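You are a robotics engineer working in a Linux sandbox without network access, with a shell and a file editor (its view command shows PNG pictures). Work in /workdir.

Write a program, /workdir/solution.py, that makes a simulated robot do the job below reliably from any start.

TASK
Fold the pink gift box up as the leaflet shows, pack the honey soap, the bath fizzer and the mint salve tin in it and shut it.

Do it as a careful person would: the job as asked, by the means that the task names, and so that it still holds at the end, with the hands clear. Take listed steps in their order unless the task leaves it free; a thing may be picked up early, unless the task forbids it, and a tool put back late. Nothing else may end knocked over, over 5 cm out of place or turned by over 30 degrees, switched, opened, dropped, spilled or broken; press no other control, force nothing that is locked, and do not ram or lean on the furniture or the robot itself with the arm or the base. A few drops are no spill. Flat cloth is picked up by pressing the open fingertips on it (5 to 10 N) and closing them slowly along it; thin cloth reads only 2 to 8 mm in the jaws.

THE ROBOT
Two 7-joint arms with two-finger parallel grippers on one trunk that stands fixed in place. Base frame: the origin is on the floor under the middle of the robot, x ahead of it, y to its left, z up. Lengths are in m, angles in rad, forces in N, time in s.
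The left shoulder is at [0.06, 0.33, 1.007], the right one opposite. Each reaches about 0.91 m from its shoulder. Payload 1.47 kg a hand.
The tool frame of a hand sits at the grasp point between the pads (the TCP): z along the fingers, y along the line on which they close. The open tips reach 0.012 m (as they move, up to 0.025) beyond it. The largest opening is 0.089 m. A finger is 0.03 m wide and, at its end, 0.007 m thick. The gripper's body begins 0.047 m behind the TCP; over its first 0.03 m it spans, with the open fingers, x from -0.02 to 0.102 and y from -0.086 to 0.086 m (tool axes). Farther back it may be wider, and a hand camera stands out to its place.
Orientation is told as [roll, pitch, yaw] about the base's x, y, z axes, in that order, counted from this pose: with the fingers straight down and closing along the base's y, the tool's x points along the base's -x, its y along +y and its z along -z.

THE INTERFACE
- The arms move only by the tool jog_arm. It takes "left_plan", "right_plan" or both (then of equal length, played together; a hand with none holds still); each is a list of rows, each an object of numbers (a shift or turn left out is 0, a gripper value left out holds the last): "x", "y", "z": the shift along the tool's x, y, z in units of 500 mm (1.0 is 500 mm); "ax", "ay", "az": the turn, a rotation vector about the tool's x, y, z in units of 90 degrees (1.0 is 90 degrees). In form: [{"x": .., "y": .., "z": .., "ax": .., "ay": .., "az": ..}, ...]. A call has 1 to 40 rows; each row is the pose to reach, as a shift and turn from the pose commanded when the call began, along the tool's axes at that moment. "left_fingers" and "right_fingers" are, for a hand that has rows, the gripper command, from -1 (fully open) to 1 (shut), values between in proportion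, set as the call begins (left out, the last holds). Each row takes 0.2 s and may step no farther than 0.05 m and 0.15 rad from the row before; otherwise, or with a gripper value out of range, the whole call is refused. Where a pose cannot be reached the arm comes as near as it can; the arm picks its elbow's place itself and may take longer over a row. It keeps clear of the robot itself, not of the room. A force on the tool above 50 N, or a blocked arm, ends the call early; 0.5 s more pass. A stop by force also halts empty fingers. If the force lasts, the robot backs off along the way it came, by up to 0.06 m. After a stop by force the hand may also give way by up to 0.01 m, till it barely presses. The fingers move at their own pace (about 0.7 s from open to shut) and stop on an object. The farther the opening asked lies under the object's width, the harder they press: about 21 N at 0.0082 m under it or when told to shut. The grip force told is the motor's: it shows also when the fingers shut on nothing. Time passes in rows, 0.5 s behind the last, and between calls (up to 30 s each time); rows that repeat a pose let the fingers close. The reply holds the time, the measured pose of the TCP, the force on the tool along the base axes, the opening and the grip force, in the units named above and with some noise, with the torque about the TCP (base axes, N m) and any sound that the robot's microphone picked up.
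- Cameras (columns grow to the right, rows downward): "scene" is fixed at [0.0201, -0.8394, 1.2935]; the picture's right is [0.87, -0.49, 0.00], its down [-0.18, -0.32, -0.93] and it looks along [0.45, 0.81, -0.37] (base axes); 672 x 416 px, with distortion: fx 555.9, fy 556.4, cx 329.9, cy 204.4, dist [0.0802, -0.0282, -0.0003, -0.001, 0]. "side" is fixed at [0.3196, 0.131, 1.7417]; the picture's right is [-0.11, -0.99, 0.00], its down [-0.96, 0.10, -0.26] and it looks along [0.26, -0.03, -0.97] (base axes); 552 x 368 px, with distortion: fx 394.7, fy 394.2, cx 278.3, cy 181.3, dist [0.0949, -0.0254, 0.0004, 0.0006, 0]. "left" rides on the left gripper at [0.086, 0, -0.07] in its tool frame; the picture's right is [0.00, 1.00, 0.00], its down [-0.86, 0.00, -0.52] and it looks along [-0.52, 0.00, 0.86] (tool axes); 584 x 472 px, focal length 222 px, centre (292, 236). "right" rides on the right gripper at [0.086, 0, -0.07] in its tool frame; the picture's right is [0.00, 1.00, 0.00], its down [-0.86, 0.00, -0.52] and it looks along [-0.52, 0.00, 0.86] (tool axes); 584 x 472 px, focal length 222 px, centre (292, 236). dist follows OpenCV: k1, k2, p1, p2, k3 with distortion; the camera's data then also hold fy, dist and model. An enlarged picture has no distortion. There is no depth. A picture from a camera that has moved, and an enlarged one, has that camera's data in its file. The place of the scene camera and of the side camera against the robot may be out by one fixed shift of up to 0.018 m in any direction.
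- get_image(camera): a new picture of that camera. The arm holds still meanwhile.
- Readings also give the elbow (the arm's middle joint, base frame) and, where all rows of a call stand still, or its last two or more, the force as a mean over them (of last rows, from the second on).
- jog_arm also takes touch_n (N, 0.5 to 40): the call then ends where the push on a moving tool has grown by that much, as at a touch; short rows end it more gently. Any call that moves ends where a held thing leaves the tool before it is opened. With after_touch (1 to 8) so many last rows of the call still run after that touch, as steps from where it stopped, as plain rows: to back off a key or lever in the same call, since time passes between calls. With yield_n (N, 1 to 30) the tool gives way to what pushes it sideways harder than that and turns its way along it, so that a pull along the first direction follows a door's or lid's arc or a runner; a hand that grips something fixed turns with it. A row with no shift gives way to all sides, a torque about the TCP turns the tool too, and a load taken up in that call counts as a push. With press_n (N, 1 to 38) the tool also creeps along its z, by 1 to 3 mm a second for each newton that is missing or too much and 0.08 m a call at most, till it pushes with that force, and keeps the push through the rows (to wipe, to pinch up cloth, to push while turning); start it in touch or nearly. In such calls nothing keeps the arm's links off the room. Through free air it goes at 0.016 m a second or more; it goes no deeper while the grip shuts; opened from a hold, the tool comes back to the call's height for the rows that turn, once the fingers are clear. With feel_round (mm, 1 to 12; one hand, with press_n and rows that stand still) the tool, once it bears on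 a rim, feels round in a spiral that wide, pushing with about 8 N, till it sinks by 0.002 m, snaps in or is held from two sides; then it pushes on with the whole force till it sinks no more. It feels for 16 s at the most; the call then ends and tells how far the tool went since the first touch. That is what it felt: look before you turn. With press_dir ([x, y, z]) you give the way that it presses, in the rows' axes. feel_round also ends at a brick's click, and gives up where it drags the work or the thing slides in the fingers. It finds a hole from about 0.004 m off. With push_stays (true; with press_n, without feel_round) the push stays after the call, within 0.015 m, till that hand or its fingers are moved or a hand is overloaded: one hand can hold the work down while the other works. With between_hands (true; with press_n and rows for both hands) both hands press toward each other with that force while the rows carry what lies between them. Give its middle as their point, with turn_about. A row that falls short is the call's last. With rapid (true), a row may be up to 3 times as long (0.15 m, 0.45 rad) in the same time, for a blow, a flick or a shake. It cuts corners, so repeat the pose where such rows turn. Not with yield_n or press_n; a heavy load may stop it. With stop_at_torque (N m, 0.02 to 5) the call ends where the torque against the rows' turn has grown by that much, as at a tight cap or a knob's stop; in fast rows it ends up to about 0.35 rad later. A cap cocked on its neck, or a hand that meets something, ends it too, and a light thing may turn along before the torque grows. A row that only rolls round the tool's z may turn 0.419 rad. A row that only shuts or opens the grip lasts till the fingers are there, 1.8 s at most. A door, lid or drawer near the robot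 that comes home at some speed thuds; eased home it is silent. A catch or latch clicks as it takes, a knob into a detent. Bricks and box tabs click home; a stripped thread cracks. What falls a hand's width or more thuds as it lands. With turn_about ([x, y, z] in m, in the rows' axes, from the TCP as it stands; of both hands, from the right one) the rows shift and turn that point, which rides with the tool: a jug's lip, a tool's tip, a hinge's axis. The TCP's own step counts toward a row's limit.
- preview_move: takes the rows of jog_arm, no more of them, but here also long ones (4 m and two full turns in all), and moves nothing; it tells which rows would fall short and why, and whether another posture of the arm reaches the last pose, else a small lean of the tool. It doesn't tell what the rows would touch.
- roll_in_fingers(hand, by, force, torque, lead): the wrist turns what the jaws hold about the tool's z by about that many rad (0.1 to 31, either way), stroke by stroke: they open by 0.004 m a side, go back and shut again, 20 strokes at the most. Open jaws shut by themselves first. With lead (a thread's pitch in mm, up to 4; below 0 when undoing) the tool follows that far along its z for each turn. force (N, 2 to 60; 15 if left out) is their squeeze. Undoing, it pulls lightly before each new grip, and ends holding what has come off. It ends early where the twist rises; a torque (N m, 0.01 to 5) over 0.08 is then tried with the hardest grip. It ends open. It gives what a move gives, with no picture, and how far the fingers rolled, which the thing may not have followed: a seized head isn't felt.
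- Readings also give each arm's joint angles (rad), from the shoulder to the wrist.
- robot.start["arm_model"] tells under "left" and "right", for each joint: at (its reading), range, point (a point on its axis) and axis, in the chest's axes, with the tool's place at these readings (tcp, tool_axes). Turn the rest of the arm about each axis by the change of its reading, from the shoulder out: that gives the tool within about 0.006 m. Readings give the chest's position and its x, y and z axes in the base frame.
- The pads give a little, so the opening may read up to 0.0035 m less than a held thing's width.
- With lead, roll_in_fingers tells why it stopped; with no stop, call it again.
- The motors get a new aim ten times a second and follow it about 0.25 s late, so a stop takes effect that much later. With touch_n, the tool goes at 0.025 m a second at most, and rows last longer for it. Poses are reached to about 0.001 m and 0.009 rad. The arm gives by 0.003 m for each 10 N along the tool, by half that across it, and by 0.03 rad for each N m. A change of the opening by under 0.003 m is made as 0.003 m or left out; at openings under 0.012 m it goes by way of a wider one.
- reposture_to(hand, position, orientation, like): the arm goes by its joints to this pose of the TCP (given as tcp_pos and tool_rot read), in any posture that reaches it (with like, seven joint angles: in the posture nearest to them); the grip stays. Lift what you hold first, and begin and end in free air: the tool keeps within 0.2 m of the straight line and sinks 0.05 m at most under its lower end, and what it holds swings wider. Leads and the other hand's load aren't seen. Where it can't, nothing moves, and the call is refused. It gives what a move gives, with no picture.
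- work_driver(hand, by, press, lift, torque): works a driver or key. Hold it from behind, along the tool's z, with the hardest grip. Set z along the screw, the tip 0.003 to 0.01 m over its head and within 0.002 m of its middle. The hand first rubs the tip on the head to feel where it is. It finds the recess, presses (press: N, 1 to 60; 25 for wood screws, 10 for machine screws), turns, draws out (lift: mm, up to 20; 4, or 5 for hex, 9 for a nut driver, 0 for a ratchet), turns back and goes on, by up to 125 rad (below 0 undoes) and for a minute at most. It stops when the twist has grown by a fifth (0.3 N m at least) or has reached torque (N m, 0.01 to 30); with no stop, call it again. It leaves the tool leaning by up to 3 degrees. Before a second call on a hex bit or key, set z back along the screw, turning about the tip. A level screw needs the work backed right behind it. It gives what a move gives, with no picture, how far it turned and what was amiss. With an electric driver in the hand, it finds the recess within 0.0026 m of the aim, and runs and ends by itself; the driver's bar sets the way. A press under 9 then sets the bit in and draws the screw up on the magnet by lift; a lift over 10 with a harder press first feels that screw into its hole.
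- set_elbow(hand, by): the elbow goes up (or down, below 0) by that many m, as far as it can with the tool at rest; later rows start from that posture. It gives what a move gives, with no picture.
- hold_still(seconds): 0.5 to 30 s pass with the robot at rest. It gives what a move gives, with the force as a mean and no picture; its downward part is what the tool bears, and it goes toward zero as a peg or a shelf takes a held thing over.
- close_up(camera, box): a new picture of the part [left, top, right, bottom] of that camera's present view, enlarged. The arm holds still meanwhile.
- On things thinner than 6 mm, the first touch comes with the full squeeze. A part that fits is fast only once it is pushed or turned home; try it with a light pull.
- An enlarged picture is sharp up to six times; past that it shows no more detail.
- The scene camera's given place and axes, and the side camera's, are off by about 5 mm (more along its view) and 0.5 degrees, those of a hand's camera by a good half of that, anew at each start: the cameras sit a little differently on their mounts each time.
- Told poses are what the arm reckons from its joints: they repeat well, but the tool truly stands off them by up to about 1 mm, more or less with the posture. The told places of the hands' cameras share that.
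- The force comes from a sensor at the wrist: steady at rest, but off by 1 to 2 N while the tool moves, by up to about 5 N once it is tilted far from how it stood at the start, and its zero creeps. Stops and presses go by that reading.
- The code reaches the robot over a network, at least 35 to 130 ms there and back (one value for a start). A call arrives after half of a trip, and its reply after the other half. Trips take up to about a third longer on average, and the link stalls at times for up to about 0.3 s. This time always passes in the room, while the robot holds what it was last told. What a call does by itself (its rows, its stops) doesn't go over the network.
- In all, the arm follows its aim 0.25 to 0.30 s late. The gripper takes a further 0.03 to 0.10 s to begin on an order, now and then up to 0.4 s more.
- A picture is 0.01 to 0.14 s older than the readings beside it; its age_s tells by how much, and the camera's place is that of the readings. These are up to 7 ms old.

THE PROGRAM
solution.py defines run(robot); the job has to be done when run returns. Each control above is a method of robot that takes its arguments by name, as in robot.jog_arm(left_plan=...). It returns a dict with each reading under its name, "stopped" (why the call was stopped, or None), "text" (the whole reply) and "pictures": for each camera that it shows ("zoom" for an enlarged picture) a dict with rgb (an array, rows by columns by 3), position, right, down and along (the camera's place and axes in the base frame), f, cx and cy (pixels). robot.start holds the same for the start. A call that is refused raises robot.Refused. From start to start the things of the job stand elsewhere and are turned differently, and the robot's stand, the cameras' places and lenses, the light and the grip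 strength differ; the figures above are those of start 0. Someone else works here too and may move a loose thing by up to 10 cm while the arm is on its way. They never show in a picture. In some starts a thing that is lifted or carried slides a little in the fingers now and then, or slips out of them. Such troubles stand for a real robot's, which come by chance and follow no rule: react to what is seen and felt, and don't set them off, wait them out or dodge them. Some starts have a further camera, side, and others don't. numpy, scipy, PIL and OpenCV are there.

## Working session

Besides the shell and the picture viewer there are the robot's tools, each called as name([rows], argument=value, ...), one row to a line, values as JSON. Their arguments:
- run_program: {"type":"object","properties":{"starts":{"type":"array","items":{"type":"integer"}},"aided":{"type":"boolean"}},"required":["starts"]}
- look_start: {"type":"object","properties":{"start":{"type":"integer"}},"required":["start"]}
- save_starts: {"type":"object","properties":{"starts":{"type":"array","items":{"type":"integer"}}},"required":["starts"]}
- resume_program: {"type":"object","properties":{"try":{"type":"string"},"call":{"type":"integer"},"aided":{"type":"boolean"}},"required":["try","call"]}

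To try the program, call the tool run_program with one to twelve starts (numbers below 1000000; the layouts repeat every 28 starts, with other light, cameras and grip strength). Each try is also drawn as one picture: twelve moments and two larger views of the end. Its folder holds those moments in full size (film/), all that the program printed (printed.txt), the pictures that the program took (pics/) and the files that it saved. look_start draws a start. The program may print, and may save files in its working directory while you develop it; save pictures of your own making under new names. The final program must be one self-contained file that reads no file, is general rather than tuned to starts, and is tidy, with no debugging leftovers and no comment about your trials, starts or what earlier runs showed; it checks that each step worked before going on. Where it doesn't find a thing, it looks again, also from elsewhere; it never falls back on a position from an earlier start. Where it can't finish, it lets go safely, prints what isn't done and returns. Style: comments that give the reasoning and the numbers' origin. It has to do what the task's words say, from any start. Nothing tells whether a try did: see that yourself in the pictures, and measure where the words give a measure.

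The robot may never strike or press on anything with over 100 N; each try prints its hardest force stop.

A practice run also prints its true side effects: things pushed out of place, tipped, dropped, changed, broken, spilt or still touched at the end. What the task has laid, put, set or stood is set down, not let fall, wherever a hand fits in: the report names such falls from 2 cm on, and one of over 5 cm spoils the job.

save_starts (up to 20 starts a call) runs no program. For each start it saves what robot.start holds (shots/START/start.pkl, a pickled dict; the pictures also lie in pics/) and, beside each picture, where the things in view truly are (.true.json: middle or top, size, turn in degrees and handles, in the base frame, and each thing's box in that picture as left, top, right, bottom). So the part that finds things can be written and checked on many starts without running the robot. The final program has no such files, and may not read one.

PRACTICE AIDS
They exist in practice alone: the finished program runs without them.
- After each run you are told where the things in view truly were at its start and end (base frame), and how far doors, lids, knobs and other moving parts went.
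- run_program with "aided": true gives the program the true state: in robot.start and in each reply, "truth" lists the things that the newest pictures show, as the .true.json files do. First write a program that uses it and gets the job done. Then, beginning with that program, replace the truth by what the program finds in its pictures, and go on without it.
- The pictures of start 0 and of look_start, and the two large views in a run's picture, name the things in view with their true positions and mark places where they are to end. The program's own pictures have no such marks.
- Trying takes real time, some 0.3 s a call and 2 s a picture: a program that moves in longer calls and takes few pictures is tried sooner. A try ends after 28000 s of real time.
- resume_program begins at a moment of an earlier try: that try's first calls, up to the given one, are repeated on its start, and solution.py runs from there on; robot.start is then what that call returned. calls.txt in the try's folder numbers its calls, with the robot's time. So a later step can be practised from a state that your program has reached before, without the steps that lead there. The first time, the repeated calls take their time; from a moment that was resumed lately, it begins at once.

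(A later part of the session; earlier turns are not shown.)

```bash
cd /workdir && cat dev/src/c_blank.py dev/src/d_sight.py dev/src/e_room.py
```

```text
HALF_X, HALF_Y, WALL, MID = 86.5, 81.5, 49.1, 1.5
EAR_Y, RIM = 78.2, 6.7


def cut_panels():
    """name: (parent, point on its crease, way out from the crease, outline), all on the flat blank."""
    def across(y0, x0, y1, x1):
        return [(-x0, y0), (x0, y0), (x1, y1), (-x1, y1)]
    panels = {'base': (None, None, None, across(-HALF_Y, HALF_X, HALF_Y, HALF_X)),
              'front': ('base', -HALF_Y * Y, -Y, across(-HALF_Y, 88.5, -130.6, 88.5)),
              'rim': ('front', -130.6 * Y, -Y, across(-130.6, 84, -137.3, 84)),
              'inner': ('rim', -137.3 * Y, -Y, across(-137.3, 84, -184.2, 81)),
              'back': ('base', HALF_Y * Y, Y, across(HALF_Y, HALF_X, 130.6, HALF_X)),
              'lid': ('back', 130.6 * Y, Y, across(130.6, 82.3, 284, 82.3)),
              'flap': ('lid', 284 * Y, Y, across(284, 77, 324.5, 65.5))}
    wing = [(82.3 + s, 137.3 + s * s / 36.5) for s in np.linspace(0, 40.5, 6)] + [(122.8, 262), (82.3, 277)]
    for s in (-1, 1):
        for name, parent, crease, out, outline in (
                ('side', 'base', s * HALF_X * X, s * X, [(HALF_X, -EAR_Y), (135.7, -EAR_Y), (135.7, EAR_Y), (HALF_X, EAR_Y)]),
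                ('front ear', ('side', s), -EAR_Y * Y, -Y, [(90, -EAR_Y), (134.2, -EAR_Y), (134.2, -116.5), (124.5, -137.5), (90, -137.5)]),
                ('back ear', ('side', s), EAR_Y * Y, Y, [(89.5, EAR_Y), (133.5, EAR_Y), (133.5, 116), (124, 135.5), (89.5, 135.5)]),
                ('wing', 'lid', s * 82.3 * X, s * X, wing)):
            panels[name, s] = parent, crease, out, [(s * x, y) for x, y in outline]
    return panels


PANELS = cut_panels()


def folded(name, angles):
    """Turn and shift that take a panel from the flat blank to its place at these crease angles."""
    parent, crease, out, _ = PANELS[name]
    if parent is None:
        return np.eye(3), np.zeros(3)
    rot, shift = folded(parent, angles)
    bend, crease = turn(np.cross(out, Z), angles.get(name, 0)), crease + MID * Z
    return rot @ bend, shift + rot @ (crease - bend @ crease)


def pinch(box, angles, name, spot, way, camera):
    """Pose of a hand that pinches a panel; spot, way and camera are told on the flat blank."""
    rot, shift = folded(name, angles)
    return box.pose(rot @ vec(*spot, MID) + shift, rot @ tool(way, camera), (0, 0, tip_reach(3)))


def edge_samples(outline):
    corners = np.c_[outline, np.full(len(outline), MID)]
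    samples = []
    for a, b in zip(corners, np.roll(corners, -1, axis=0)):
        count = int(np.linalg.norm(b - a) / 5)
        samples += [(a + (b - a) * (i + 0.5) / count, unit(b - a), Z) for i in range(count)]
    return np.array(samples)


EDGE_SAMPLES = {name: edge_samples(panel[3]) for name, panel in PANELS.items()}
IS_CUT = np.array([sum(cv2.pointPolygonTest(np.float32(panel[3]), (x, y), True) > -0.2 for panel in PANELS.values()) == 1
                   for samples in EDGE_SAMPLES.values() for x, y, _ in samples[:, 0]])


def edges(box, angles):
    """Points every 5 mm along all panels' edges, the edges' directions and the panels' normals."""
    parts = []
    for name, samples in EDGE_SAMPLES.items():
        rot, shift = folded(name, angles)
        parts.append(samples @ (box.rot @ rot).T + np.outer((1, 0, 0), box.point(shift)))
    return np.vstack(parts).transpose(1, 0, 2)


def slabs(box, angles):
    """For each panel, the corners of its two faces."""
    for name, panel in PANELS.items():
        rot, shift = folded(name, angles)
        yield box.point(np.array([(x, y, z) for x, y in panel[3] for z in (0, 2 * MID)]) @ rot.T + shift)


def sample(image, pixels, mode=cv2.INTER_LINEAR):
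    pixels = np.clip(pixels, -99, 9999).astype(np.float32)
    return cv2.remap(image, pixels[..., 0], pixels[..., 1], mode, borderValue=0)


def fill_hull(image, pixels):
    if len(pixels) > 2:
        hull = cv2.convexHull(np.round(8 * np.clip(pixels, -3000, 3000)).astype(np.int32))
        cv2.fillConvexPoly(image, hull, 1, shift=3)


def grown(mask, by):
    disc = cv2.getStructuringElement(cv2.MORPH_ELLIPSE, (2 * by + 1,) * 2)
    return cv2.dilate(mask.astype(np.uint8), disc) > 0


class View:
    def __init__(self, hand, picture):
        self.hand = hand
        self.origin = 1000 * np.array(picture['position'])
        self.axes = np.column_stack([picture[k] for k in ('right', 'down', 'along')])
        self.focal, self.centre = picture['f'], vec(picture['cx'], picture['cy']) - 0.5
        red, green, blue = np.log(cv2.GaussianBlur(np.float32(picture['rgb']), (0, 0), 0.7) + 1).transpose(2, 0, 1)
        self.bright, self.red, self.blue = green, red - green, blue - green
        self.clear = ~grown(self.robot_in_view() | (np.maximum(red, green) < np.log(50)), 2)
        if hand.cast is None:
            table = self.plain_patches(0.13, 0.18)[0]
            hand.cast = np.median(self.red[table]), np.median(self.blue[table])
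        self.red -= hand.cast[0]
        self.blue -= hand.cast[1]
        self.pink = np.clip(self.red - np.maximum(abs(self.blue - 0.04) - 0.07, 0), 0, 0.3)

    def plain_patches(self, red, blue):
        """The even, light grey regions of the picture, the one that takes up most of the view first."""
        plain = np.hypot(*np.gradient(cv2.GaussianBlur(self.bright, (0, 0), 1.0))) < 0.013
        plain &= self.clear & (abs(self.red) < red) & (abs(self.blue) < blue)
        count, labels = cv2.connectedComponents(cv2.morphologyEx(np.uint8(plain), cv2.MORPH_OPEN, np.ones((3, 3))))
        rays = self.rays(np.indices(labels.shape)[::-1].reshape(2, -1).T)
        steep = np.bincount(labels.ravel(), (rays[:, 2] / np.linalg.norm(rays, axis=1)) ** 8)[1:]
        return [labels == 1 + i for i in np.argsort(-steep)[:6]]

    def seen(self, points, mount=None):
        mount = self.hand.mount if mount is None else mount
        return ((points - self.origin) @ self.axes - mount[:3]) @ cv2.Rodrigues(np.radians(mount[3:]))[0]

    def project(self, points, mount=None):
        seen = self.seen(points, mount)
        return self.centre + self.focal * seen[..., :2] / np.maximum(seen[..., 2:], 1)

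    def rays(self, pixels):
        rays = np.c_[(pixels - self.centre) / self.focal, np.ones(len(pixels))]
        return rays @ cv2.Rodrigues(np.radians(self.hand.mount[3:]))[0].T @ self.axes.T

    @property
    def eye(self):
        return self.origin + self.axes @ self.hand.mount[:3]

    def cast(self, rays, height):
        """Where rays from the camera meet a level plane."""
        return self.eye + rays * (height - self.eye[2]) / np.minimum(rays[:, 2:], -1e-3)

    def from_above(self, image, grid):
        return sample(np.float32(image), self.project(grid)) * (self.seen(grid)[..., 2] > 30)

    def robot_in_view(self):
        mask = np.zeros(self.bright.shape, np.uint8)
        for hand in self.hand.rig.hands:
            (p, rot), blocks = hand.pose, hand_blocks(hand.width)
            for block in blocks[2:] if hand is self.hand else blocks:
                points = block_points(block, 10) @ rot.T + p
                fill_hull(mask, self.project(points[self.seen(points)[:, 2] > 5]))
            joints = hand.chain.forward(hand.read('joint angles'))[2]
            links = np.vstack([np.linspace(joints[a], joints[b], 12) for a, b in ((1, 3), (3, 5))])
            for (u, v), depth in zip(self.project(links), self.seen(links)[:, 2]):
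                if depth > 60:
                    cv2.circle(mask, (int(u), int(v)), int(self.focal * 70 / depth), 1, -1)
        return mask > 0

    def drawing(self, box, angles):
        """The model's pink as this camera would see it, without the white cut edges, and which edge samples show."""
        points, ways, faces = edges(box, angles)
        pixels, shown = self.project(points), self.seen(points)[:, 2] > 30
        pink, white = np.zeros(self.bright.shape, np.uint8), IS_CUT.copy()
        for slab in slabs(box, angles):
            fill_hull(pink, self.project(slab))
            normal = unit(slab[1] - slab[0])
            up = int(normal @ (self.eye - slab[0]) > MID)
            face = np.zeros_like(pink)
            fill_hull(face, self.project(slab[up::2]))
            behind = sample(face, pixels[None], cv2.INTER_NEAREST)[0] * ((points - slab[up]) @ normal) * (1 - 2 * up)
            shown &= behind < 4
            white &= behind < 1
        corners = [points + 2.8 * a * ways + MID * b * faces for a in (-1, 1) for b in (-1, 1)]
        strips = np.zeros_like(pink)
        for strip in self.project(np.stack(corners, axis=1)[white & shown]):
            fill_hull(strips, strip)
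        return pink > strips, shown

    def outline(self, box, angles):
        """Edge samples of the model at which its pink ends in this picture: indices, outward normals, pixels."""
        points, ways, faces = edges(box, angles)
        pink, shown = self.drawing(box, angles)
        along = self.project(points + ways) - self.project(points)
        across = along[:, ::-1] * (1, -1) / np.maximum(np.linalg.norm(along, axis=1), 1e-6)[:, None]
        thick = abs(np.sum((self.project(points + MID * faces) - self.project(points)) * across, axis=1))
        front = np.sign(np.sum(faces * (self.eye - points), axis=1))[:, None]
        to_front = np.sum((self.project(points + MID * faces * front) - self.project(points)) * across, axis=1)
        found = []
        for normals, offset in ((across, np.where(IS_CUT, to_front, thick)), (-across, np.where(IS_CUT, -to_front, thick))):
            for offset, allowed in ((offset, shown), (-offset, shown & IS_CUT & (offset > 1.5))):
                pixels = self.project(points) + normals * offset[:, None]
                line = pixels[:, None] + normals[:, None] * vec(-4, -2, 2, 3.5)[:, None]
                keep = allowed & (sample(np.uint8(pink), line, cv2.INTER_NEAREST) == (1, 1, 0, 0)).all(axis=1)
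                keep &= sample(np.uint8(self.clear), line, cv2.INTER_NEAREST).all(axis=1)
                found.append((np.flatnonzero(keep), normals[keep], pixels[keep]))
        return [np.concatenate(part) for part in zip(*found)]

    def steps(self, pixels, normals, reach):
        """How far along each normal the pink ends in the picture (nan where it doesn't within reach)."""
        offsets = np.arange(-reach - 4, reach + 4.1, 0.5)
        line = pixels[:, None] + normals[:, None] * offsets[:, None]
        windows = np.lib.stride_tricks.sliding_window_view(sample(self.pink, line), 17, axis=1)
        inside, outside = windows[..., :5].mean(-1), windows[..., 12:].mean(-1)
        sharp = windows[..., 4:8].mean(-1) - windows[..., 9:13].mean(-1)
        sharp = np.where((inside > 0.12) & (outside < 0.09), sharp - 0.03 * abs(offsets[8:-8]) / reach, 0)
        pick = np.arange(len(pixels)), sharp.argmax(axis=1)
        share = (windows[pick][:, 3:14].mean(-1) - outside[pick]) / np.maximum(inside[pick] - outside[pick], 0.01)
        return np.where(sharp[pick] > 0.04, offsets[8 + pick[1]] + 5.5 * (share - 0.5), np.nan)


class Fit:
    def __init__(self, views, box, angles, loose=None, mounts=(), height=0.01, reaches=(16, 12, 8, 5, 3, 3)):
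        loose = loose or {}
        start = np.r_[box.origin, box.yaw, [angles.get(n, 0) for n in loose], *[h.mount for h in mounts]]
        doubt = np.r_[15, 15, height, 5, list(loose.values()), MOUNT_DOUBT * len(mounts)]
        first_mount = 4 + len(loose)

        def model(state):
            return Frame(state[:3], state[3]), {**angles, **dict(zip(loose, state[4:]))}

        def mount(state, hand):
            return state[first_mount + 6 * mounts.index(hand):][:6] if hand in mounts else hand.mount

        state = start.copy()
        for reach in reaches:
            nudged = [state + 0.1 * e for e in np.eye(len(state))]
            points = [edges(*model(s))[0] for s in [state] + nudged]
            rows, misses = [np.zeros((0, len(state)))], [np.zeros(0)]
            for view in views:
                index, normals, pixels = view.outline(*model(state))
                if len(index):
                    moved = np.array([view.project(p[index], mount(s, view.hand))
                                      for p, s in zip(points, [state] + nudged)])
                    rows.append(np.sum((moved[1:] - moved[0]) * normals, axis=2).T / 0.1)
                    misses.append(view.steps(pixels, normals, reach))
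            rows, misses = np.vstack(rows), np.concatenate(misses)
            found = np.isfinite(misses)
            rows, misses, step = rows[found], misses[found], np.zeros(len(state))
            for _ in range(4):
                weights = 0.04 / (1 + ((misses - rows @ step) / (0.3 * reach)) ** 2) ** 2
                information = rows.T @ (rows * weights[:, None]) + np.diag(doubt ** -2)
                step = np.linalg.solve(information, rows.T @ (weights * misses) + (start - state) / doubt ** 2)
            state += step
            for hand in mounts:
                hand.mount = mount(state, hand).copy()
        self.box, self.angles = model(state)
        self.matched = int(np.sum(abs(misses - rows @ step) < 2))
        self.share = self.matched / max(len(found), 1)
        self.score = 2 * self.matched - len(found)
        self.good = self.matched >= 25 and self.share > 0.55
        self.spread = np.sqrt(np.diag(np.linalg.inv(information)))  # DEV


MOUNT_DOUBT = [3, 3, 7, 0.3, 0.3, 0.3]


def match(views, masks, solids, near, yaws, radius, cell, size):
    """The frame within radius of near at which the solids' outlines best cover the masks, and that share."""
    half, span, height = int(size / cell), int(radius / cell), near.origin[2]
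    x, y = np.meshgrid(*[cell * np.arange(-half - span, half + span + 1)] * 2)
    grid = near.origin + np.dstack([x, y, 0 * x])
    evidence = [v.from_above(v.clear * np.where(m, 1, -1), grid) for v, m in zip(views, masks)]
    best = -np.inf, near
    for yaw in yaws:
        score, area = 0, 1
        for view, seen in zip(views, evidence):
            shadow = np.zeros((2 * half + 1,) * 2, np.uint8)
            for solid in solids(Frame(near.origin, yaw)):
                fill_hull(shadow, (view.cast(solid - view.eye, height) - near.origin)[:, :2] / cell + half)
            score += cv2.matchTemplate(seen, np.float32(shadow + 0.5 * (shadow - 1.0 * grown(shadow, 7))), cv2.TM_CCORR)
            area += shadow.sum()
        if score.max() > best[0]:
            row, column = np.unravel_index(score.argmax(), score.shape)
            best = score.max(), Frame(grid[row + half, column + half], yaw), score.max() / area
    return best[1:]


def search_box(views, angles, near, yaws, radius):
    return match(views, [v.pink > 0.11 for v in views], lambda f: slabs(f, angles), near, yaws, radius, 4.0, 400)[0]


class Good:
    """One of the things to pack: its size, colour, place in the box and where it was last seen."""

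    def __init__(self, name, size, hue, berth):
        self.name, self.size, self.hue, self.berth = name, vec(*size), hue, berth
        self.round, self.frame, self.hold = size[0] == size[1], None, None
        self.radius = size[0] / 2 if self.round else np.hypot(*size[:2]) / 2

    def solid(self, frame):
        angles = np.arange(0, 360, 15)
        ring = np.c_[cosd(angles), sind(angles)] if self.round else vec((1, 1), (1, -1), (-1, -1), (-1, 1))
        return [frame.point([(*corner, z) for corner in ring * self.size[:2] / 2 for z in (0, self.size[2])])]

    def in_berth(self, box):
        return Frame(box.point((*self.berth, 2 * MID)), box.yaw + 90)

    def overlap(self, frame, other, its_frame):
        shapes = [cv2.convexHull(np.float32(g.solid(f)[0][:, :2])) for g, f in ((self, frame), (other, its_frame))]
        return cv2.intersectConvexConvex(*shapes)[0]

    def mask(self, view, strength):
        along = view.red * cosd(self.hue) + view.blue * sind(self.hue)
        across = view.blue * cosd(self.hue) - view.red * sind(self.hue)
        mask = np.uint8(view.clear & (along > strength) & (abs(across) < 0.025 + 0.2 * along))
        mask = cv2.morphologyEx(mask, cv2.MORPH_CLOSE, np.ones((3, 3)))
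        blobs = cv2.findContours(mask, cv2.RETR_EXTERNAL, cv2.CHAIN_APPROX_SIMPLE)[0]
        return cv2.drawContours(mask, blobs, -1, 1, -1), blobs

    def find(self, views, height):
        best = 0.45, None
        for view in views:
            for blob in self.mask(view, 0.13)[1]:
                rim = view.cast(view.rays(cv2.convexHull(blob)[:, 0]), height + self.size[2] / 2)
                middle = vec(*(rim.min(0) + rim.max(0))[:2] / 2, height)
                if 900 < cv2.contourArea(np.float32(rim[:, :2])) < 7000 and np.linalg.norm(middle - view.origin) < 650:
                    frame, share = match([view], [self.mask(view, 0.055)[0]], self.solid, Frame(middle, 0),
                                         [0] if self.round else range(0, 180, 2), 20, 1.0, 75)
                    share -= np.linalg.norm(middle - view.origin) / 4000
                    best = max(best, (share, frame), key=lambda b: b[0])
        self.share = best[0]  # DEV
        return best[1]


def goods():
    return [Good('honey soap', (75, 46, 20), -76, (-36, 0)), Good('mint salve tin', (47, 47, 19), -127, (35, 31)),
            Good('bath fizzer', (50, 50, 20), 57, (35, -26))]


def between(start, goal):
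    count = 2 + int(max(abs(goal.yaw - start.yaw) / 4, np.linalg.norm(goal.origin - start.origin) / 15))
    return [Frame(start.origin + t * (goal.origin - start.origin), start.yaw + t * (goal.yaw - start.yaw))
            for t in np.linspace(0, 1, count)]


class Table:
    """A map of the table's top: its front edge, and how far each place is from anything but table."""
    CORNER, CELL, SHAPE = vec(150, -600), 4.0, (360, 215)

    def __init__(self, views, box, goods):
        x, y = np.meshgrid(*[self.CELL * np.arange(n) for n in self.SHAPE[::-1]])
        self.grid = np.dstack([x, y, 0 * x]) + np.r_[self.CORNER, box.origin[2]]
        loose = grown(self.painted([*slabs(box, {}), *[g.solid(g.frame)[0] for g in goods]]), 6)
        bare = np.zeros(self.SHAPE, bool)
        for view in views:
            for patch in view.plain_patches(0.03, 0.04):
                patch = view.from_above(patch, self.grid) > 0.5
                if np.sum(patch & loose) > 100:
                    bare |= patch
        begins = np.sum(bare[:, 1:] & ~bare[:, :-1] & ~loose[:, 1:], axis=0)
        self.edge = self.grid[0, 1 + np.convolve(begins, (1, 1, 1), 'same').argmax(), 0] - 8
        foreign = cv2.morphologyEx(np.uint8(~bare & ~loose), cv2.MORPH_OPEN, np.ones((6, 6))) > 0
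        behind_edge = self.grid[..., 0] > self.edge + 16
        self.to_obstacle = self.distances(foreign & behind_edge | (self.grid[..., 0] < 185))
        self.to_rim = self.distances(foreign | ~behind_edge)

    def painted(self, shapes):
        mask = np.zeros(self.SHAPE, np.uint8)
        for shape in shapes:
            fill_hull(mask, (shape[:, :2] - self.CORNER) / self.CELL)
        return mask > 0

    def distances(self, mask):
        return self.CELL * cv2.distanceTransform(np.uint8(~mask), cv2.DIST_L2, 5)

    def read(self, layer, points):
        points = np.asarray(points)[..., :2].reshape(-1, 1, 2)
        return np.concatenate([sample(layer, (part - self.CORNER) / self.CELL)[:, 0]
                               for part in np.array_split(points, len(points) // 30000 + 1)])
```

```bash
cd /workdir && sed -n 1,430p dev/src/f_job.py
```

```text
OPEN = 89
SIDE, FRONT_EAR, BACK_EAR, WING = ({s: (name, s) for s in (-1, 1)} for name in ('side', 'front ear', 'back ear', 'wing'))
CURLED, HALF_ROLLED = {'front': 25, 'rim': 26, 'inner': 12}, {'front': 52, 'rim': 48, 'inner': 55}
SHUT = {'back': 90, 'lid': 90, 'flap': 90}


def likely_shapes(crease):
    if crease == 'front':
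        return [dict.fromkeys(CURLED, 0), CURLED, HALF_ROLLED]
    if crease == 'lid':
        return [SHUT] + [{'back': back, 'lid': lid, 'flap': flap} for back, lid, flap in (
            (20, 0, 70), (37, 0, 70), (50, 0, 70), (50, 25, 70), (50, 48, 70), (70, 55, 70), (85, 65, 70), (88, 78, 90),
            (88, 85, 20))]
    ear = -10, 30, 60, 87
    angles = {'side': (0, 15, 45, 70, 88), 'front ear': ear, 'back ear': ear, 'back': (0, 12, 19, 26, 33, 40, 47),
              'wing': (0, 45, 70, 88), 'flap': (0, 25, 48, 70)}
    return [{crease: angle} for angle in angles[crease if isinstance(crease, str) else crease[0]]]


def finger(rot, toward, width):
    return vec(0, np.sign(rot[:, 1] @ toward) * width / 2, tip_reach(width))


def at_rest(angle):
    return 0.68 * (angle - 17)


def check(condition, complaint):
    if not condition:
        raise Trouble(complaint)


class Job:
    def __init__(self, robot):
        self.rig = Rig(robot)
        self.left, self.right = self.rig.hands
        self.goods, self.carried = goods(), None
        self.box, self.angles = Frame((600, 150, 740), 0), {}
        self.locked, self.unsure = set(), ()
        self.table = self.to_work = self.plan = None

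    # ---- places

    @property
    def level(self):
        return self.box.origin[2]

    @property
    def station(self):
        return Frame((515, 100, self.level), 0)

    @property
    def twist_place(self):
        return Frame((515, 150, self.level), 0)

    @property
    def last_place(self):
        return Frame((max(515, self.table.edge + 90), 100, self.level), 0)

    def box_is_at(self, place, degrees=5):
        return np.linalg.norm(self.box.origin - place.origin) < 20 and abs(self.box.yaw - place.yaw) < degrees

    def withdraw(self, *hands):
        for hand in hands:
            home = vec(430, 40 + 390 * hand.side, self.level + 260), upright(0)
            if np.linalg.norm(hand.aim[0] - home[0]) > 1:
                hand.travel(home, height=self.level + 200)

    # ---- looking

    def work_on(self, *creases):
        self.unsure = creases
        self.angles = {name: 0 for crease in creases for name in likely_shapes(crease)[0]} | self.angles

    def fit(self, view, box):
        shapes = [shape for crease in self.unsure for shape in likely_shapes(crease)]
        unsure = {name for shape in shapes for name in shape}
        loose = {name: 8 if name in unsure else 2 for name in self.angles if name not in self.locked}
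        best = Fit([view], box, self.angles, loose)
        for shape in shapes:
            fit = Fit([view], box, self.angles | {name: best.angles[name] for name in unsure} | shape, loose)
            if fit.score > best.score + 6 and fit.matched > best.matched + 3:
                best = fit
        return best

    def adopt(self, fit):
        self.box, self.angles = Frame(fit.box.origin, (fit.box.yaw + 100) % 360 - 100), fit.angles

    def locate(self, hand):
        view = hand.look()
        fit = self.fit(view, self.box)
        seen(self, hand, fit)  # DEV
        check(fit.good and np.linalg.norm(fit.box.origin - self.box.origin) < 20, 'the box is not where it was')
        self.adopt(fit)
        return view

    def over_box(self, hand, heading=0, height=180):
        pose = self.box.origin + height * Z, upright(heading)
        while not hand.in_reach(pose) or pose[0][0] > self.station.origin[0] + 60:
            pose = pose[0] + 10 * unit((hand.chain.points[0] - pose[0]) * (1, 1, 0)), pose[1]
        hand.travel(pose, height=self.level + 180)

    def find_box(self):
        self.withdraw(self.right)
        for heading, spread in ((0, 45), (-85, 180), (85, 180)):
            self.over_box(self.left, heading, 260)
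            view = self.left.look()
            fit = self.fit(view, self.box)
            if fit.share < 0.75:
                shapes = [{}] + [shape for crease in self.unsure[:1] for shape in likely_shapes(crease)]
                yaws = self.box.yaw + np.arange(-spread, spread + 1, 5)
                found = [Fit([view], search_box([view], self.angles | shape, self.box, yaws, 160), self.angles | shape)
                         for shape in shapes]
                fit = max(fit, self.fit(view, max(found, key=lambda f: f.score).box), key=lambda f: f.score)
            seen(self, self.left, fit)  # DEV
            if fit.good:
                self.adopt(fit)
                for good in self.goods:
                    good.frame = good.find([view], self.level) or good.frame
                return
        raise Trouble('the box is not to be seen')

    def hunt(self, good):
        self.withdraw(self.left)
        for x, y, heading in ((520, -150, 0), (520, 60, 0), (620, -250, 90), (620, -100, -85), (480, -350, 180)):
            self.right.travel((vec(x, y, self.level + 300), upright(heading)), height=self.level + 250)
            frame = good.find([self.right.look()], self.level)
            if frame:
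                return frame
        raise Trouble(f'the {good.name} is not to be seen')

    def survey(self):
        views = []
        for ahead in (520, 590, 440):
            for heading in (85, -90):
                for hand in self.rig.hands:
                    hand.travel((vec(ahead, 65 + 235 * hand.side, 1100), upright(hand.side * heading)))
                views += [hand.look() for hand in self.rig.hands]
            fit = Fit(views, search_box(views, {}, self.box, range(0, 360, 5), 400), {}, height=30)
            seen(self, self.left, fit)  # DEV
            if fit.matched > 200:
                break
        check(fit.matched > 200, 'the flat box is not to be seen')
        fit = Fit(views, fit.box, {}, mounts=self.rig.hands, height=30)
        seen(self, self.left, fit)  # DEV
        self.adopt(fit)
        for good in self.goods:
            good.frame = good.find(views, self.level) or self.hunt(good)
        self.table = Table(views, self.box, self.goods)

    def calibrate(self):
        for hand in self.rig.hands:
            views = []
            for heading in (-85, 0, 85):
                self.over_box(hand, heading * hand.side)
                views.append(hand.look())
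            before = hand.mount
            fit = Fit(views, self.box, {}, mounts=[hand])
            seen(self, hand, fit)  # DEV
            print('mount', hand.mount)  # DEV
            if fit.share < 0.75:
                hand.mount = before
                raise Trouble('the box is not where it was')
            self.adopt(fit)
            self.withdraw(hand)

    # ---- the goods

    def grasp(self, good, heading, lean, frame=None):
        return placed((frame or good.frame).origin + 7 * Z, upright(heading) @ turn(Y, lean),
                      (-min(lean / 3, 10), 0, tip_reach(good.size[1])))

    def choose_grasp(self, good):
        others = [np.vstack([np.linspace(a, b, 8) for a, b in zip(s, np.roll(s, 2, axis=0))])
                  for s in [g.solid(g.frame)[0] for g in self.goods if g is not good]]
        near = np.vstack([edges(self.box, self.angles)[0], *others])
        near = near[near[:, 2] > self.level + 8]
        options = []
        for heading in range(0, 360, 15) if good.round else good.frame.yaw + vec(0, 180):
            for lean in (0, 15, 30, 45):
                pose = self.grasp(good, heading, lean)
                if not (self.right.in_reach(pose) and self.right.in_reach(backed(pose, 100))):
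                    continue
                for opening in (OPEN, good.size[1] + 16):
                    room = min(gap_to_hand(near, pose, opening),
                               self.table.read(self.table.to_obstacle, hand_points(pose, opening, 30)).min() + 15)
                    cost = lean + 5 * max(15 - room, 0) + (OPEN - opening) / 4
                    options.append((cost + abs(self.right.attitude(pose[1])[3] - 30) / 30, heading, lean, opening))
        for _, heading, lean, opening in sorted(options):
            if self.right.can_take(self.grasp(good, heading, lean)):
                return heading, lean, opening
        raise Trouble(f'the {good.name} is out of reach')

    def pick(self, good):
        hand = self.right
        self.withdraw(self.left)
        for attempt in range(6):
            heading, lean, opening = self.choose_grasp(good)
            hover = backed(self.grasp(good, heading, lean), 100)
            hand.travel(hover, height=self.level + 130)
            hand.grip(OPEN)
            expected, good.frame = good.frame, good.find([hand.look()], self.level) or self.hunt(good)
            goodseen(self, good, heading, lean)  # DEV
            turned = (good.frame.yaw - expected.yaw + 90) % 180 - 90 if not good.round else 0
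            if np.linalg.norm(good.frame.origin - expected.origin) > 15 or abs(turned) > 15 or hand.aim[0][2] > hover[0][2] + 5:
                continue
            good.hold = heading + turned, lean
            pose = self.grasp(good, *good.hold)
            hand.follow(backed(pose, 60), opening=opening, rest=1)
            if hand.follow(pose, step=5, touch_n=8, may_stop=True):
                hand.grip(0)
                rep(self, hand, 'grasp')  # DEV
                if abs(hand.width - good.size[1]) < 6:
                    hand.loaded, self.carried = True, good
                    return
                hand.grip(opening)
            hand.follow(backed(hand.aim, 100))
        raise Trouble(f'the {good.name} cannot be picked up')

    def set_down(self, frame):
        hand, good = self.right, self.carried

        def over(point, height):
            return self.grasp(good, frame.yaw, good.hold[1], Frame((*point[:2], height), 0))

        card, way = edges(self.box, self.angles)[0], np.linspace(hand.aim[0], frame.origin, 40)
        near = np.linalg.norm(card[:, :2] - way[:, None, :2], axis=2) < good.radius + 35
        low = self.level + 28
        heights = np.maximum((near * card[:, 2]).max(axis=1) + 13, low)
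        free = np.argmax(np.r_[heights > low, True])
        if free:
            hand.follow((vec(*hand.aim[0][:2], over(way[0], low)[0][2]), hand.aim[1]), step=12)
            hand.sweep(over(way[free - 1], low), step=25)
        if free < len(way):
            above = over(frame.origin, heights.max())
            hand.follow((vec(*hand.aim[0][:2], above[0][2]), hand.aim[1]), step=20)
            hand.sweep(above, step=25)
        rep(self, hand, 'above')  # DEV
        pose = over(frame.origin, frame.origin[2])
        hand.follow(raised(pose, 16), step=5, touch_n=6)
        hand.touch(-22 * Z, 2.5)
        rep(self, hand, 'down')  # DEV
        check(abs(hand.width - good.size[1]) < 8, f'the {good.name} slipped out of the fingers')
        hand.loaded, self.carried, good.frame = False, None, frame
        hand.grip(good.size[1] + 10)
        hand.follow(backed(hand.aim, 30), backed(hand.aim, 100), step=15)

    def put_aside(self):
        table, good = self.table, self.carried
        room = np.minimum(self.to_work, table.to_rim - 10)
        for other in self.goods:
            if other is not good:
                room = np.minimum(room, table.distances(table.painted(other.solid(other.frame))) - 15)
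        reach = np.linalg.norm(table.grid[..., :2] - self.right.chain.points[0][:2], axis=2)
        cost = (np.linalg.norm(table.grid - good.frame.origin, axis=2) + 30 * np.maximum(good.radius + 30 - room, 0)
                + 30 * np.maximum(abs(reach - 540) - 130, 0))
        spot = table.grid[np.unravel_index(cost.argmin(), cost.shape)]
        self.set_down(Frame((*spot[:2], self.level), 45))

    def clear_way(self, frames, margin):
        table = self.table
        frames = frames + between(self.station, self.last_place)
        front = self.station.point([(x, y, 0) for x in (-45, 45) for y in (-225, 0)])
        self.to_work = table.distances(table.painted([front, *[s for f in frames for s in slabs(f, {})]]))
        in_the_way = [good for good in self.goods if table.read(self.to_work, good.solid(good.frame)[0]).min() < margin]
        for good in in_the_way:
            self.pick(good)
            self.put_aside()
        if in_the_way:
            self.find_box()

    def is_packed(self, good):
        x, y, _ = self.box.local(good.solid(good.frame)[0]).T
        return abs(x).max() < 77 and y.min() > -65 and y.max() < 80 and all(
            good.overlap(good.frame, other, other.in_berth(self.box)) < 80 for other in self.goods if other is not good)

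    def look_into_box(self):
        self.over_box(self.right)
        view = self.locate(self.right)
        for good in self.goods:
            frame = good.find([view], self.level)
            good.frame = frame or (self.hunt(good) if self.is_packed(good) else good.frame)
            print(good.name[:5], self.box.local(good.frame.origin)[:2], f'{good.share:.2f}', self.is_packed(good))  # DEV

    def pack(self):
        self.fetch(self.last_place)
        self.withdraw(self.left)
        for attempt in range(7):
            self.look_into_box()
            waiting = [good for good in self.goods if not self.is_packed(good)]
            if not waiting:
                return
            good = min(waiting, key=lambda g: abs(self.box.local(g.frame.origin)).max() > HALF_X)
            self.pick(good)
            if good.hold[1] > 15:
                self.put_aside()
                self.pick(good)
            self.set_down(good.in_berth(self.box))
        raise Trouble('the goods do not stay in their places in the box')

    # ---- moving the flat box

    def on_base(self):
        return placed(self.box.point((0, 0, 2 * MID)), upright(0), (0, 0, tip_reach(OPEN)))

    def feel_table(self):
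        hand = self.left
        self.find_box()
        hand.follow(raised(self.on_base(), 120), raised(self.on_base(), 30), opening=OPEN)
        check(hand.touch(-55 * Z), 'the table is not to be felt')
        hand.press(4, rows=4)
        level = hand.where((0, 0, tip_reach(hand.width)))[2] - 2 * MID
        print('level', level, 'edge', self.table.edge)  # DEV
        for frame in (self.box, *[good.frame for good in self.goods]):
            frame.origin[2] = level
        hand.let_up(120)
        self.over_box(hand)
        self.locate(hand)

    def plan_first_lift(self):
        """Where to raise the first side, with which hand, and toward which end of the box that hand's camera points."""
        table, yaw, goal = self.table, self.box.yaw, self.twist_place
        places = self.station.origin + 10 * np.array([(x, y - 8, 0) for x, y in np.ndindex(16, 28)])
        corners = np.vstack([slab[::2] for slab in slabs(Frame((0, 0, 0), 0), {})])
        cost = np.linalg.norm(places - self.station.origin, axis=1)
        for t in np.linspace(0, 1, 30):
            for middle, turned in ((self.box.origin + t * (places - self.box.origin), yaw),
                                   (places + t * (goal.origin - places), (1 - t) * yaw)):
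                room = table.read(table.to_obstacle, middle[:, None] + corners @ turn(Z, turned).T)
                cost += np.maximum(20 - room.reshape(len(places), -1).min(axis=1), 0)
        for choice in np.r_[cost, cost + 40].argsort():
            place = Frame(places[choice % len(places)], yaw)
            lifter, holder = self.rig.hands[::1 if choice < len(places) else -1]
            end = lifter.side * (1 if cosd(yaw) > 0 else -1)
            if (place.point((-146, 20 * end, 0))[0] > table.edge + 16
                    and holder.can_take(raised(self.holding(-end, 40, place), 40))
                    and all(lifter.can_take(self.side_grip(-1, end, a, place)) for a in (75, 90))):
                print('plan', place.origin, yaw, lifter.name, end)  # DEV
                return place, lifter.name, end
        raise Trouble('there is no room to fold the box')

    def lay_out(self):
        hand = self.left
        self.plan = self.plan_first_lift()
        place = self.plan[0]
        for attempt in range(6):
            self.clear_way(between(self.box, place) + between(place, self.twist_place), 12 if attempt else 20)
            check(abs(self.box.yaw - place.yaw) < 12, 'the box has turned')
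            way = place.origin - self.box.origin
            if np.linalg.norm(way) < 8:
                return
            hand.follow(raised(self.on_base(), 120), raised(self.on_base(), 25), opening=OPEN)
            hand.approach(raised(self.on_base(), 2))
            hand.press(8)
            hand.shift(1.03 * way, step=8, press_n=8)
            hand.let_up(20)
            self.box = Frame(self.box.origin + way, self.box.yaw)
            self.find_box()
        raise Trouble('the flat box does not slide')

    # ---- holding the box

    def holding(self, end, offset, box=None):
        box = box or self.box
        askew = (box.yaw + 90) % 180 - 90
        rot = turn(Z, np.clip(np.clip(askew, -15, 25) - askew, -25, 25)) @ tool(vec(0, -end * sind(33), -cosd(33)), end * Y)
        return box.pose((0, end * offset, 13), rot, (0, 0, tip_reach(OPEN)))

    def hold_base(self, hand, end, newtons, offset=40, brace=(0, 0, 0)):
        spot = self.holding(end, offset)
        hand.travel(raised(spot, 130), height=self.level + 150)
        hand.follow(raised(spot, 80), raised(spot, 55), opening=OPEN)
        hand.approach(spot)
        hand.press(newtons)
        for _ in range(4):
            sideways = hand.force * vec(1, 1, 0) + self.box.rot @ brace
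            if np.linalg.norm(sideways) < 2.5:
                break
            hand.press(newtons, rows=3, shift=sideways / 1.8)
        rep(self, hand, 'hold')  # DEV

    def leave_base(self, hand, end):
        hand.let_up(15)
        hand.follow(*[(hand.aim[0] + self.box.rot @ vec(0, end * y, z), hand.aim[1]) for y, z in ((60, 90), (140, 140))])

    def clamp(self, hand, what):
        hand.grip(0)
        rep(self, hand, 'pinch')  # DEV
        check(1.5 < hand.width < 12, f'the fingers missed the {what}')
        hand.loaded = True

    def take(self, hand, grip, opening, what, then=()):
        hand.travel(backed(grip(), 70), [grip(), *then], height=self.level + 100)
        hand.grip(opening)
        self.locate(hand)
        hand.follow(backed(grip(), 70), backed(grip(), 40), step=15)
        hand.approach(grip())
        self.clamp(hand, what)

    def crease(self, hand, grip, start, angle, seconds):
        hand.follow(*[grip(a) for a in np.linspace(start, angle, 24)[1:]])
        self.rig.wait(seconds)
        rep(self, hand, 'twisted')  # DEV
        check(hand.width > 1.5, 'the card slipped out of the fingers')
        hand.follow(*[grip(a) for a in np.linspace(angle, at_rest(angle), 10)[1:]])

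    def let_go(self, hand, away=75):
        hand.loaded = False
        hand.grip(24)
        hand.follow(backed(hand.aim, away))
        rep(self, hand, 'free')  # DEV

    def carry(self, hand, grip, goal):
        hand.follow(*[grip(frame) for frame in between(self.box, goal)[1:]], step=15)
        self.box = goal
        rep(self, hand, 'carried')  # DEV

    def side_grip(self, side, end, angle, box=None):
        return pinch(box or self.box, {SIDE[side]: angle}, SIDE[side], (side * (HALF_X + 32), end * 20), -side * X, end * Y)

    def take_side(self, hand, side, end):
        self.take(hand, lambda: self.side_grip(side, end, min(self.angles[SIDE[side]] + 12, 88)), 46, 'side')
        hand.follow(self.side_grip(side, end, 88), step=8)

    def carry_by_side(self, hand, end, goal):
        self.carry(hand, lambda frame: self.side_grip(-1, end, 88, frame), goal)

    def take_first_side(self, goal):
```

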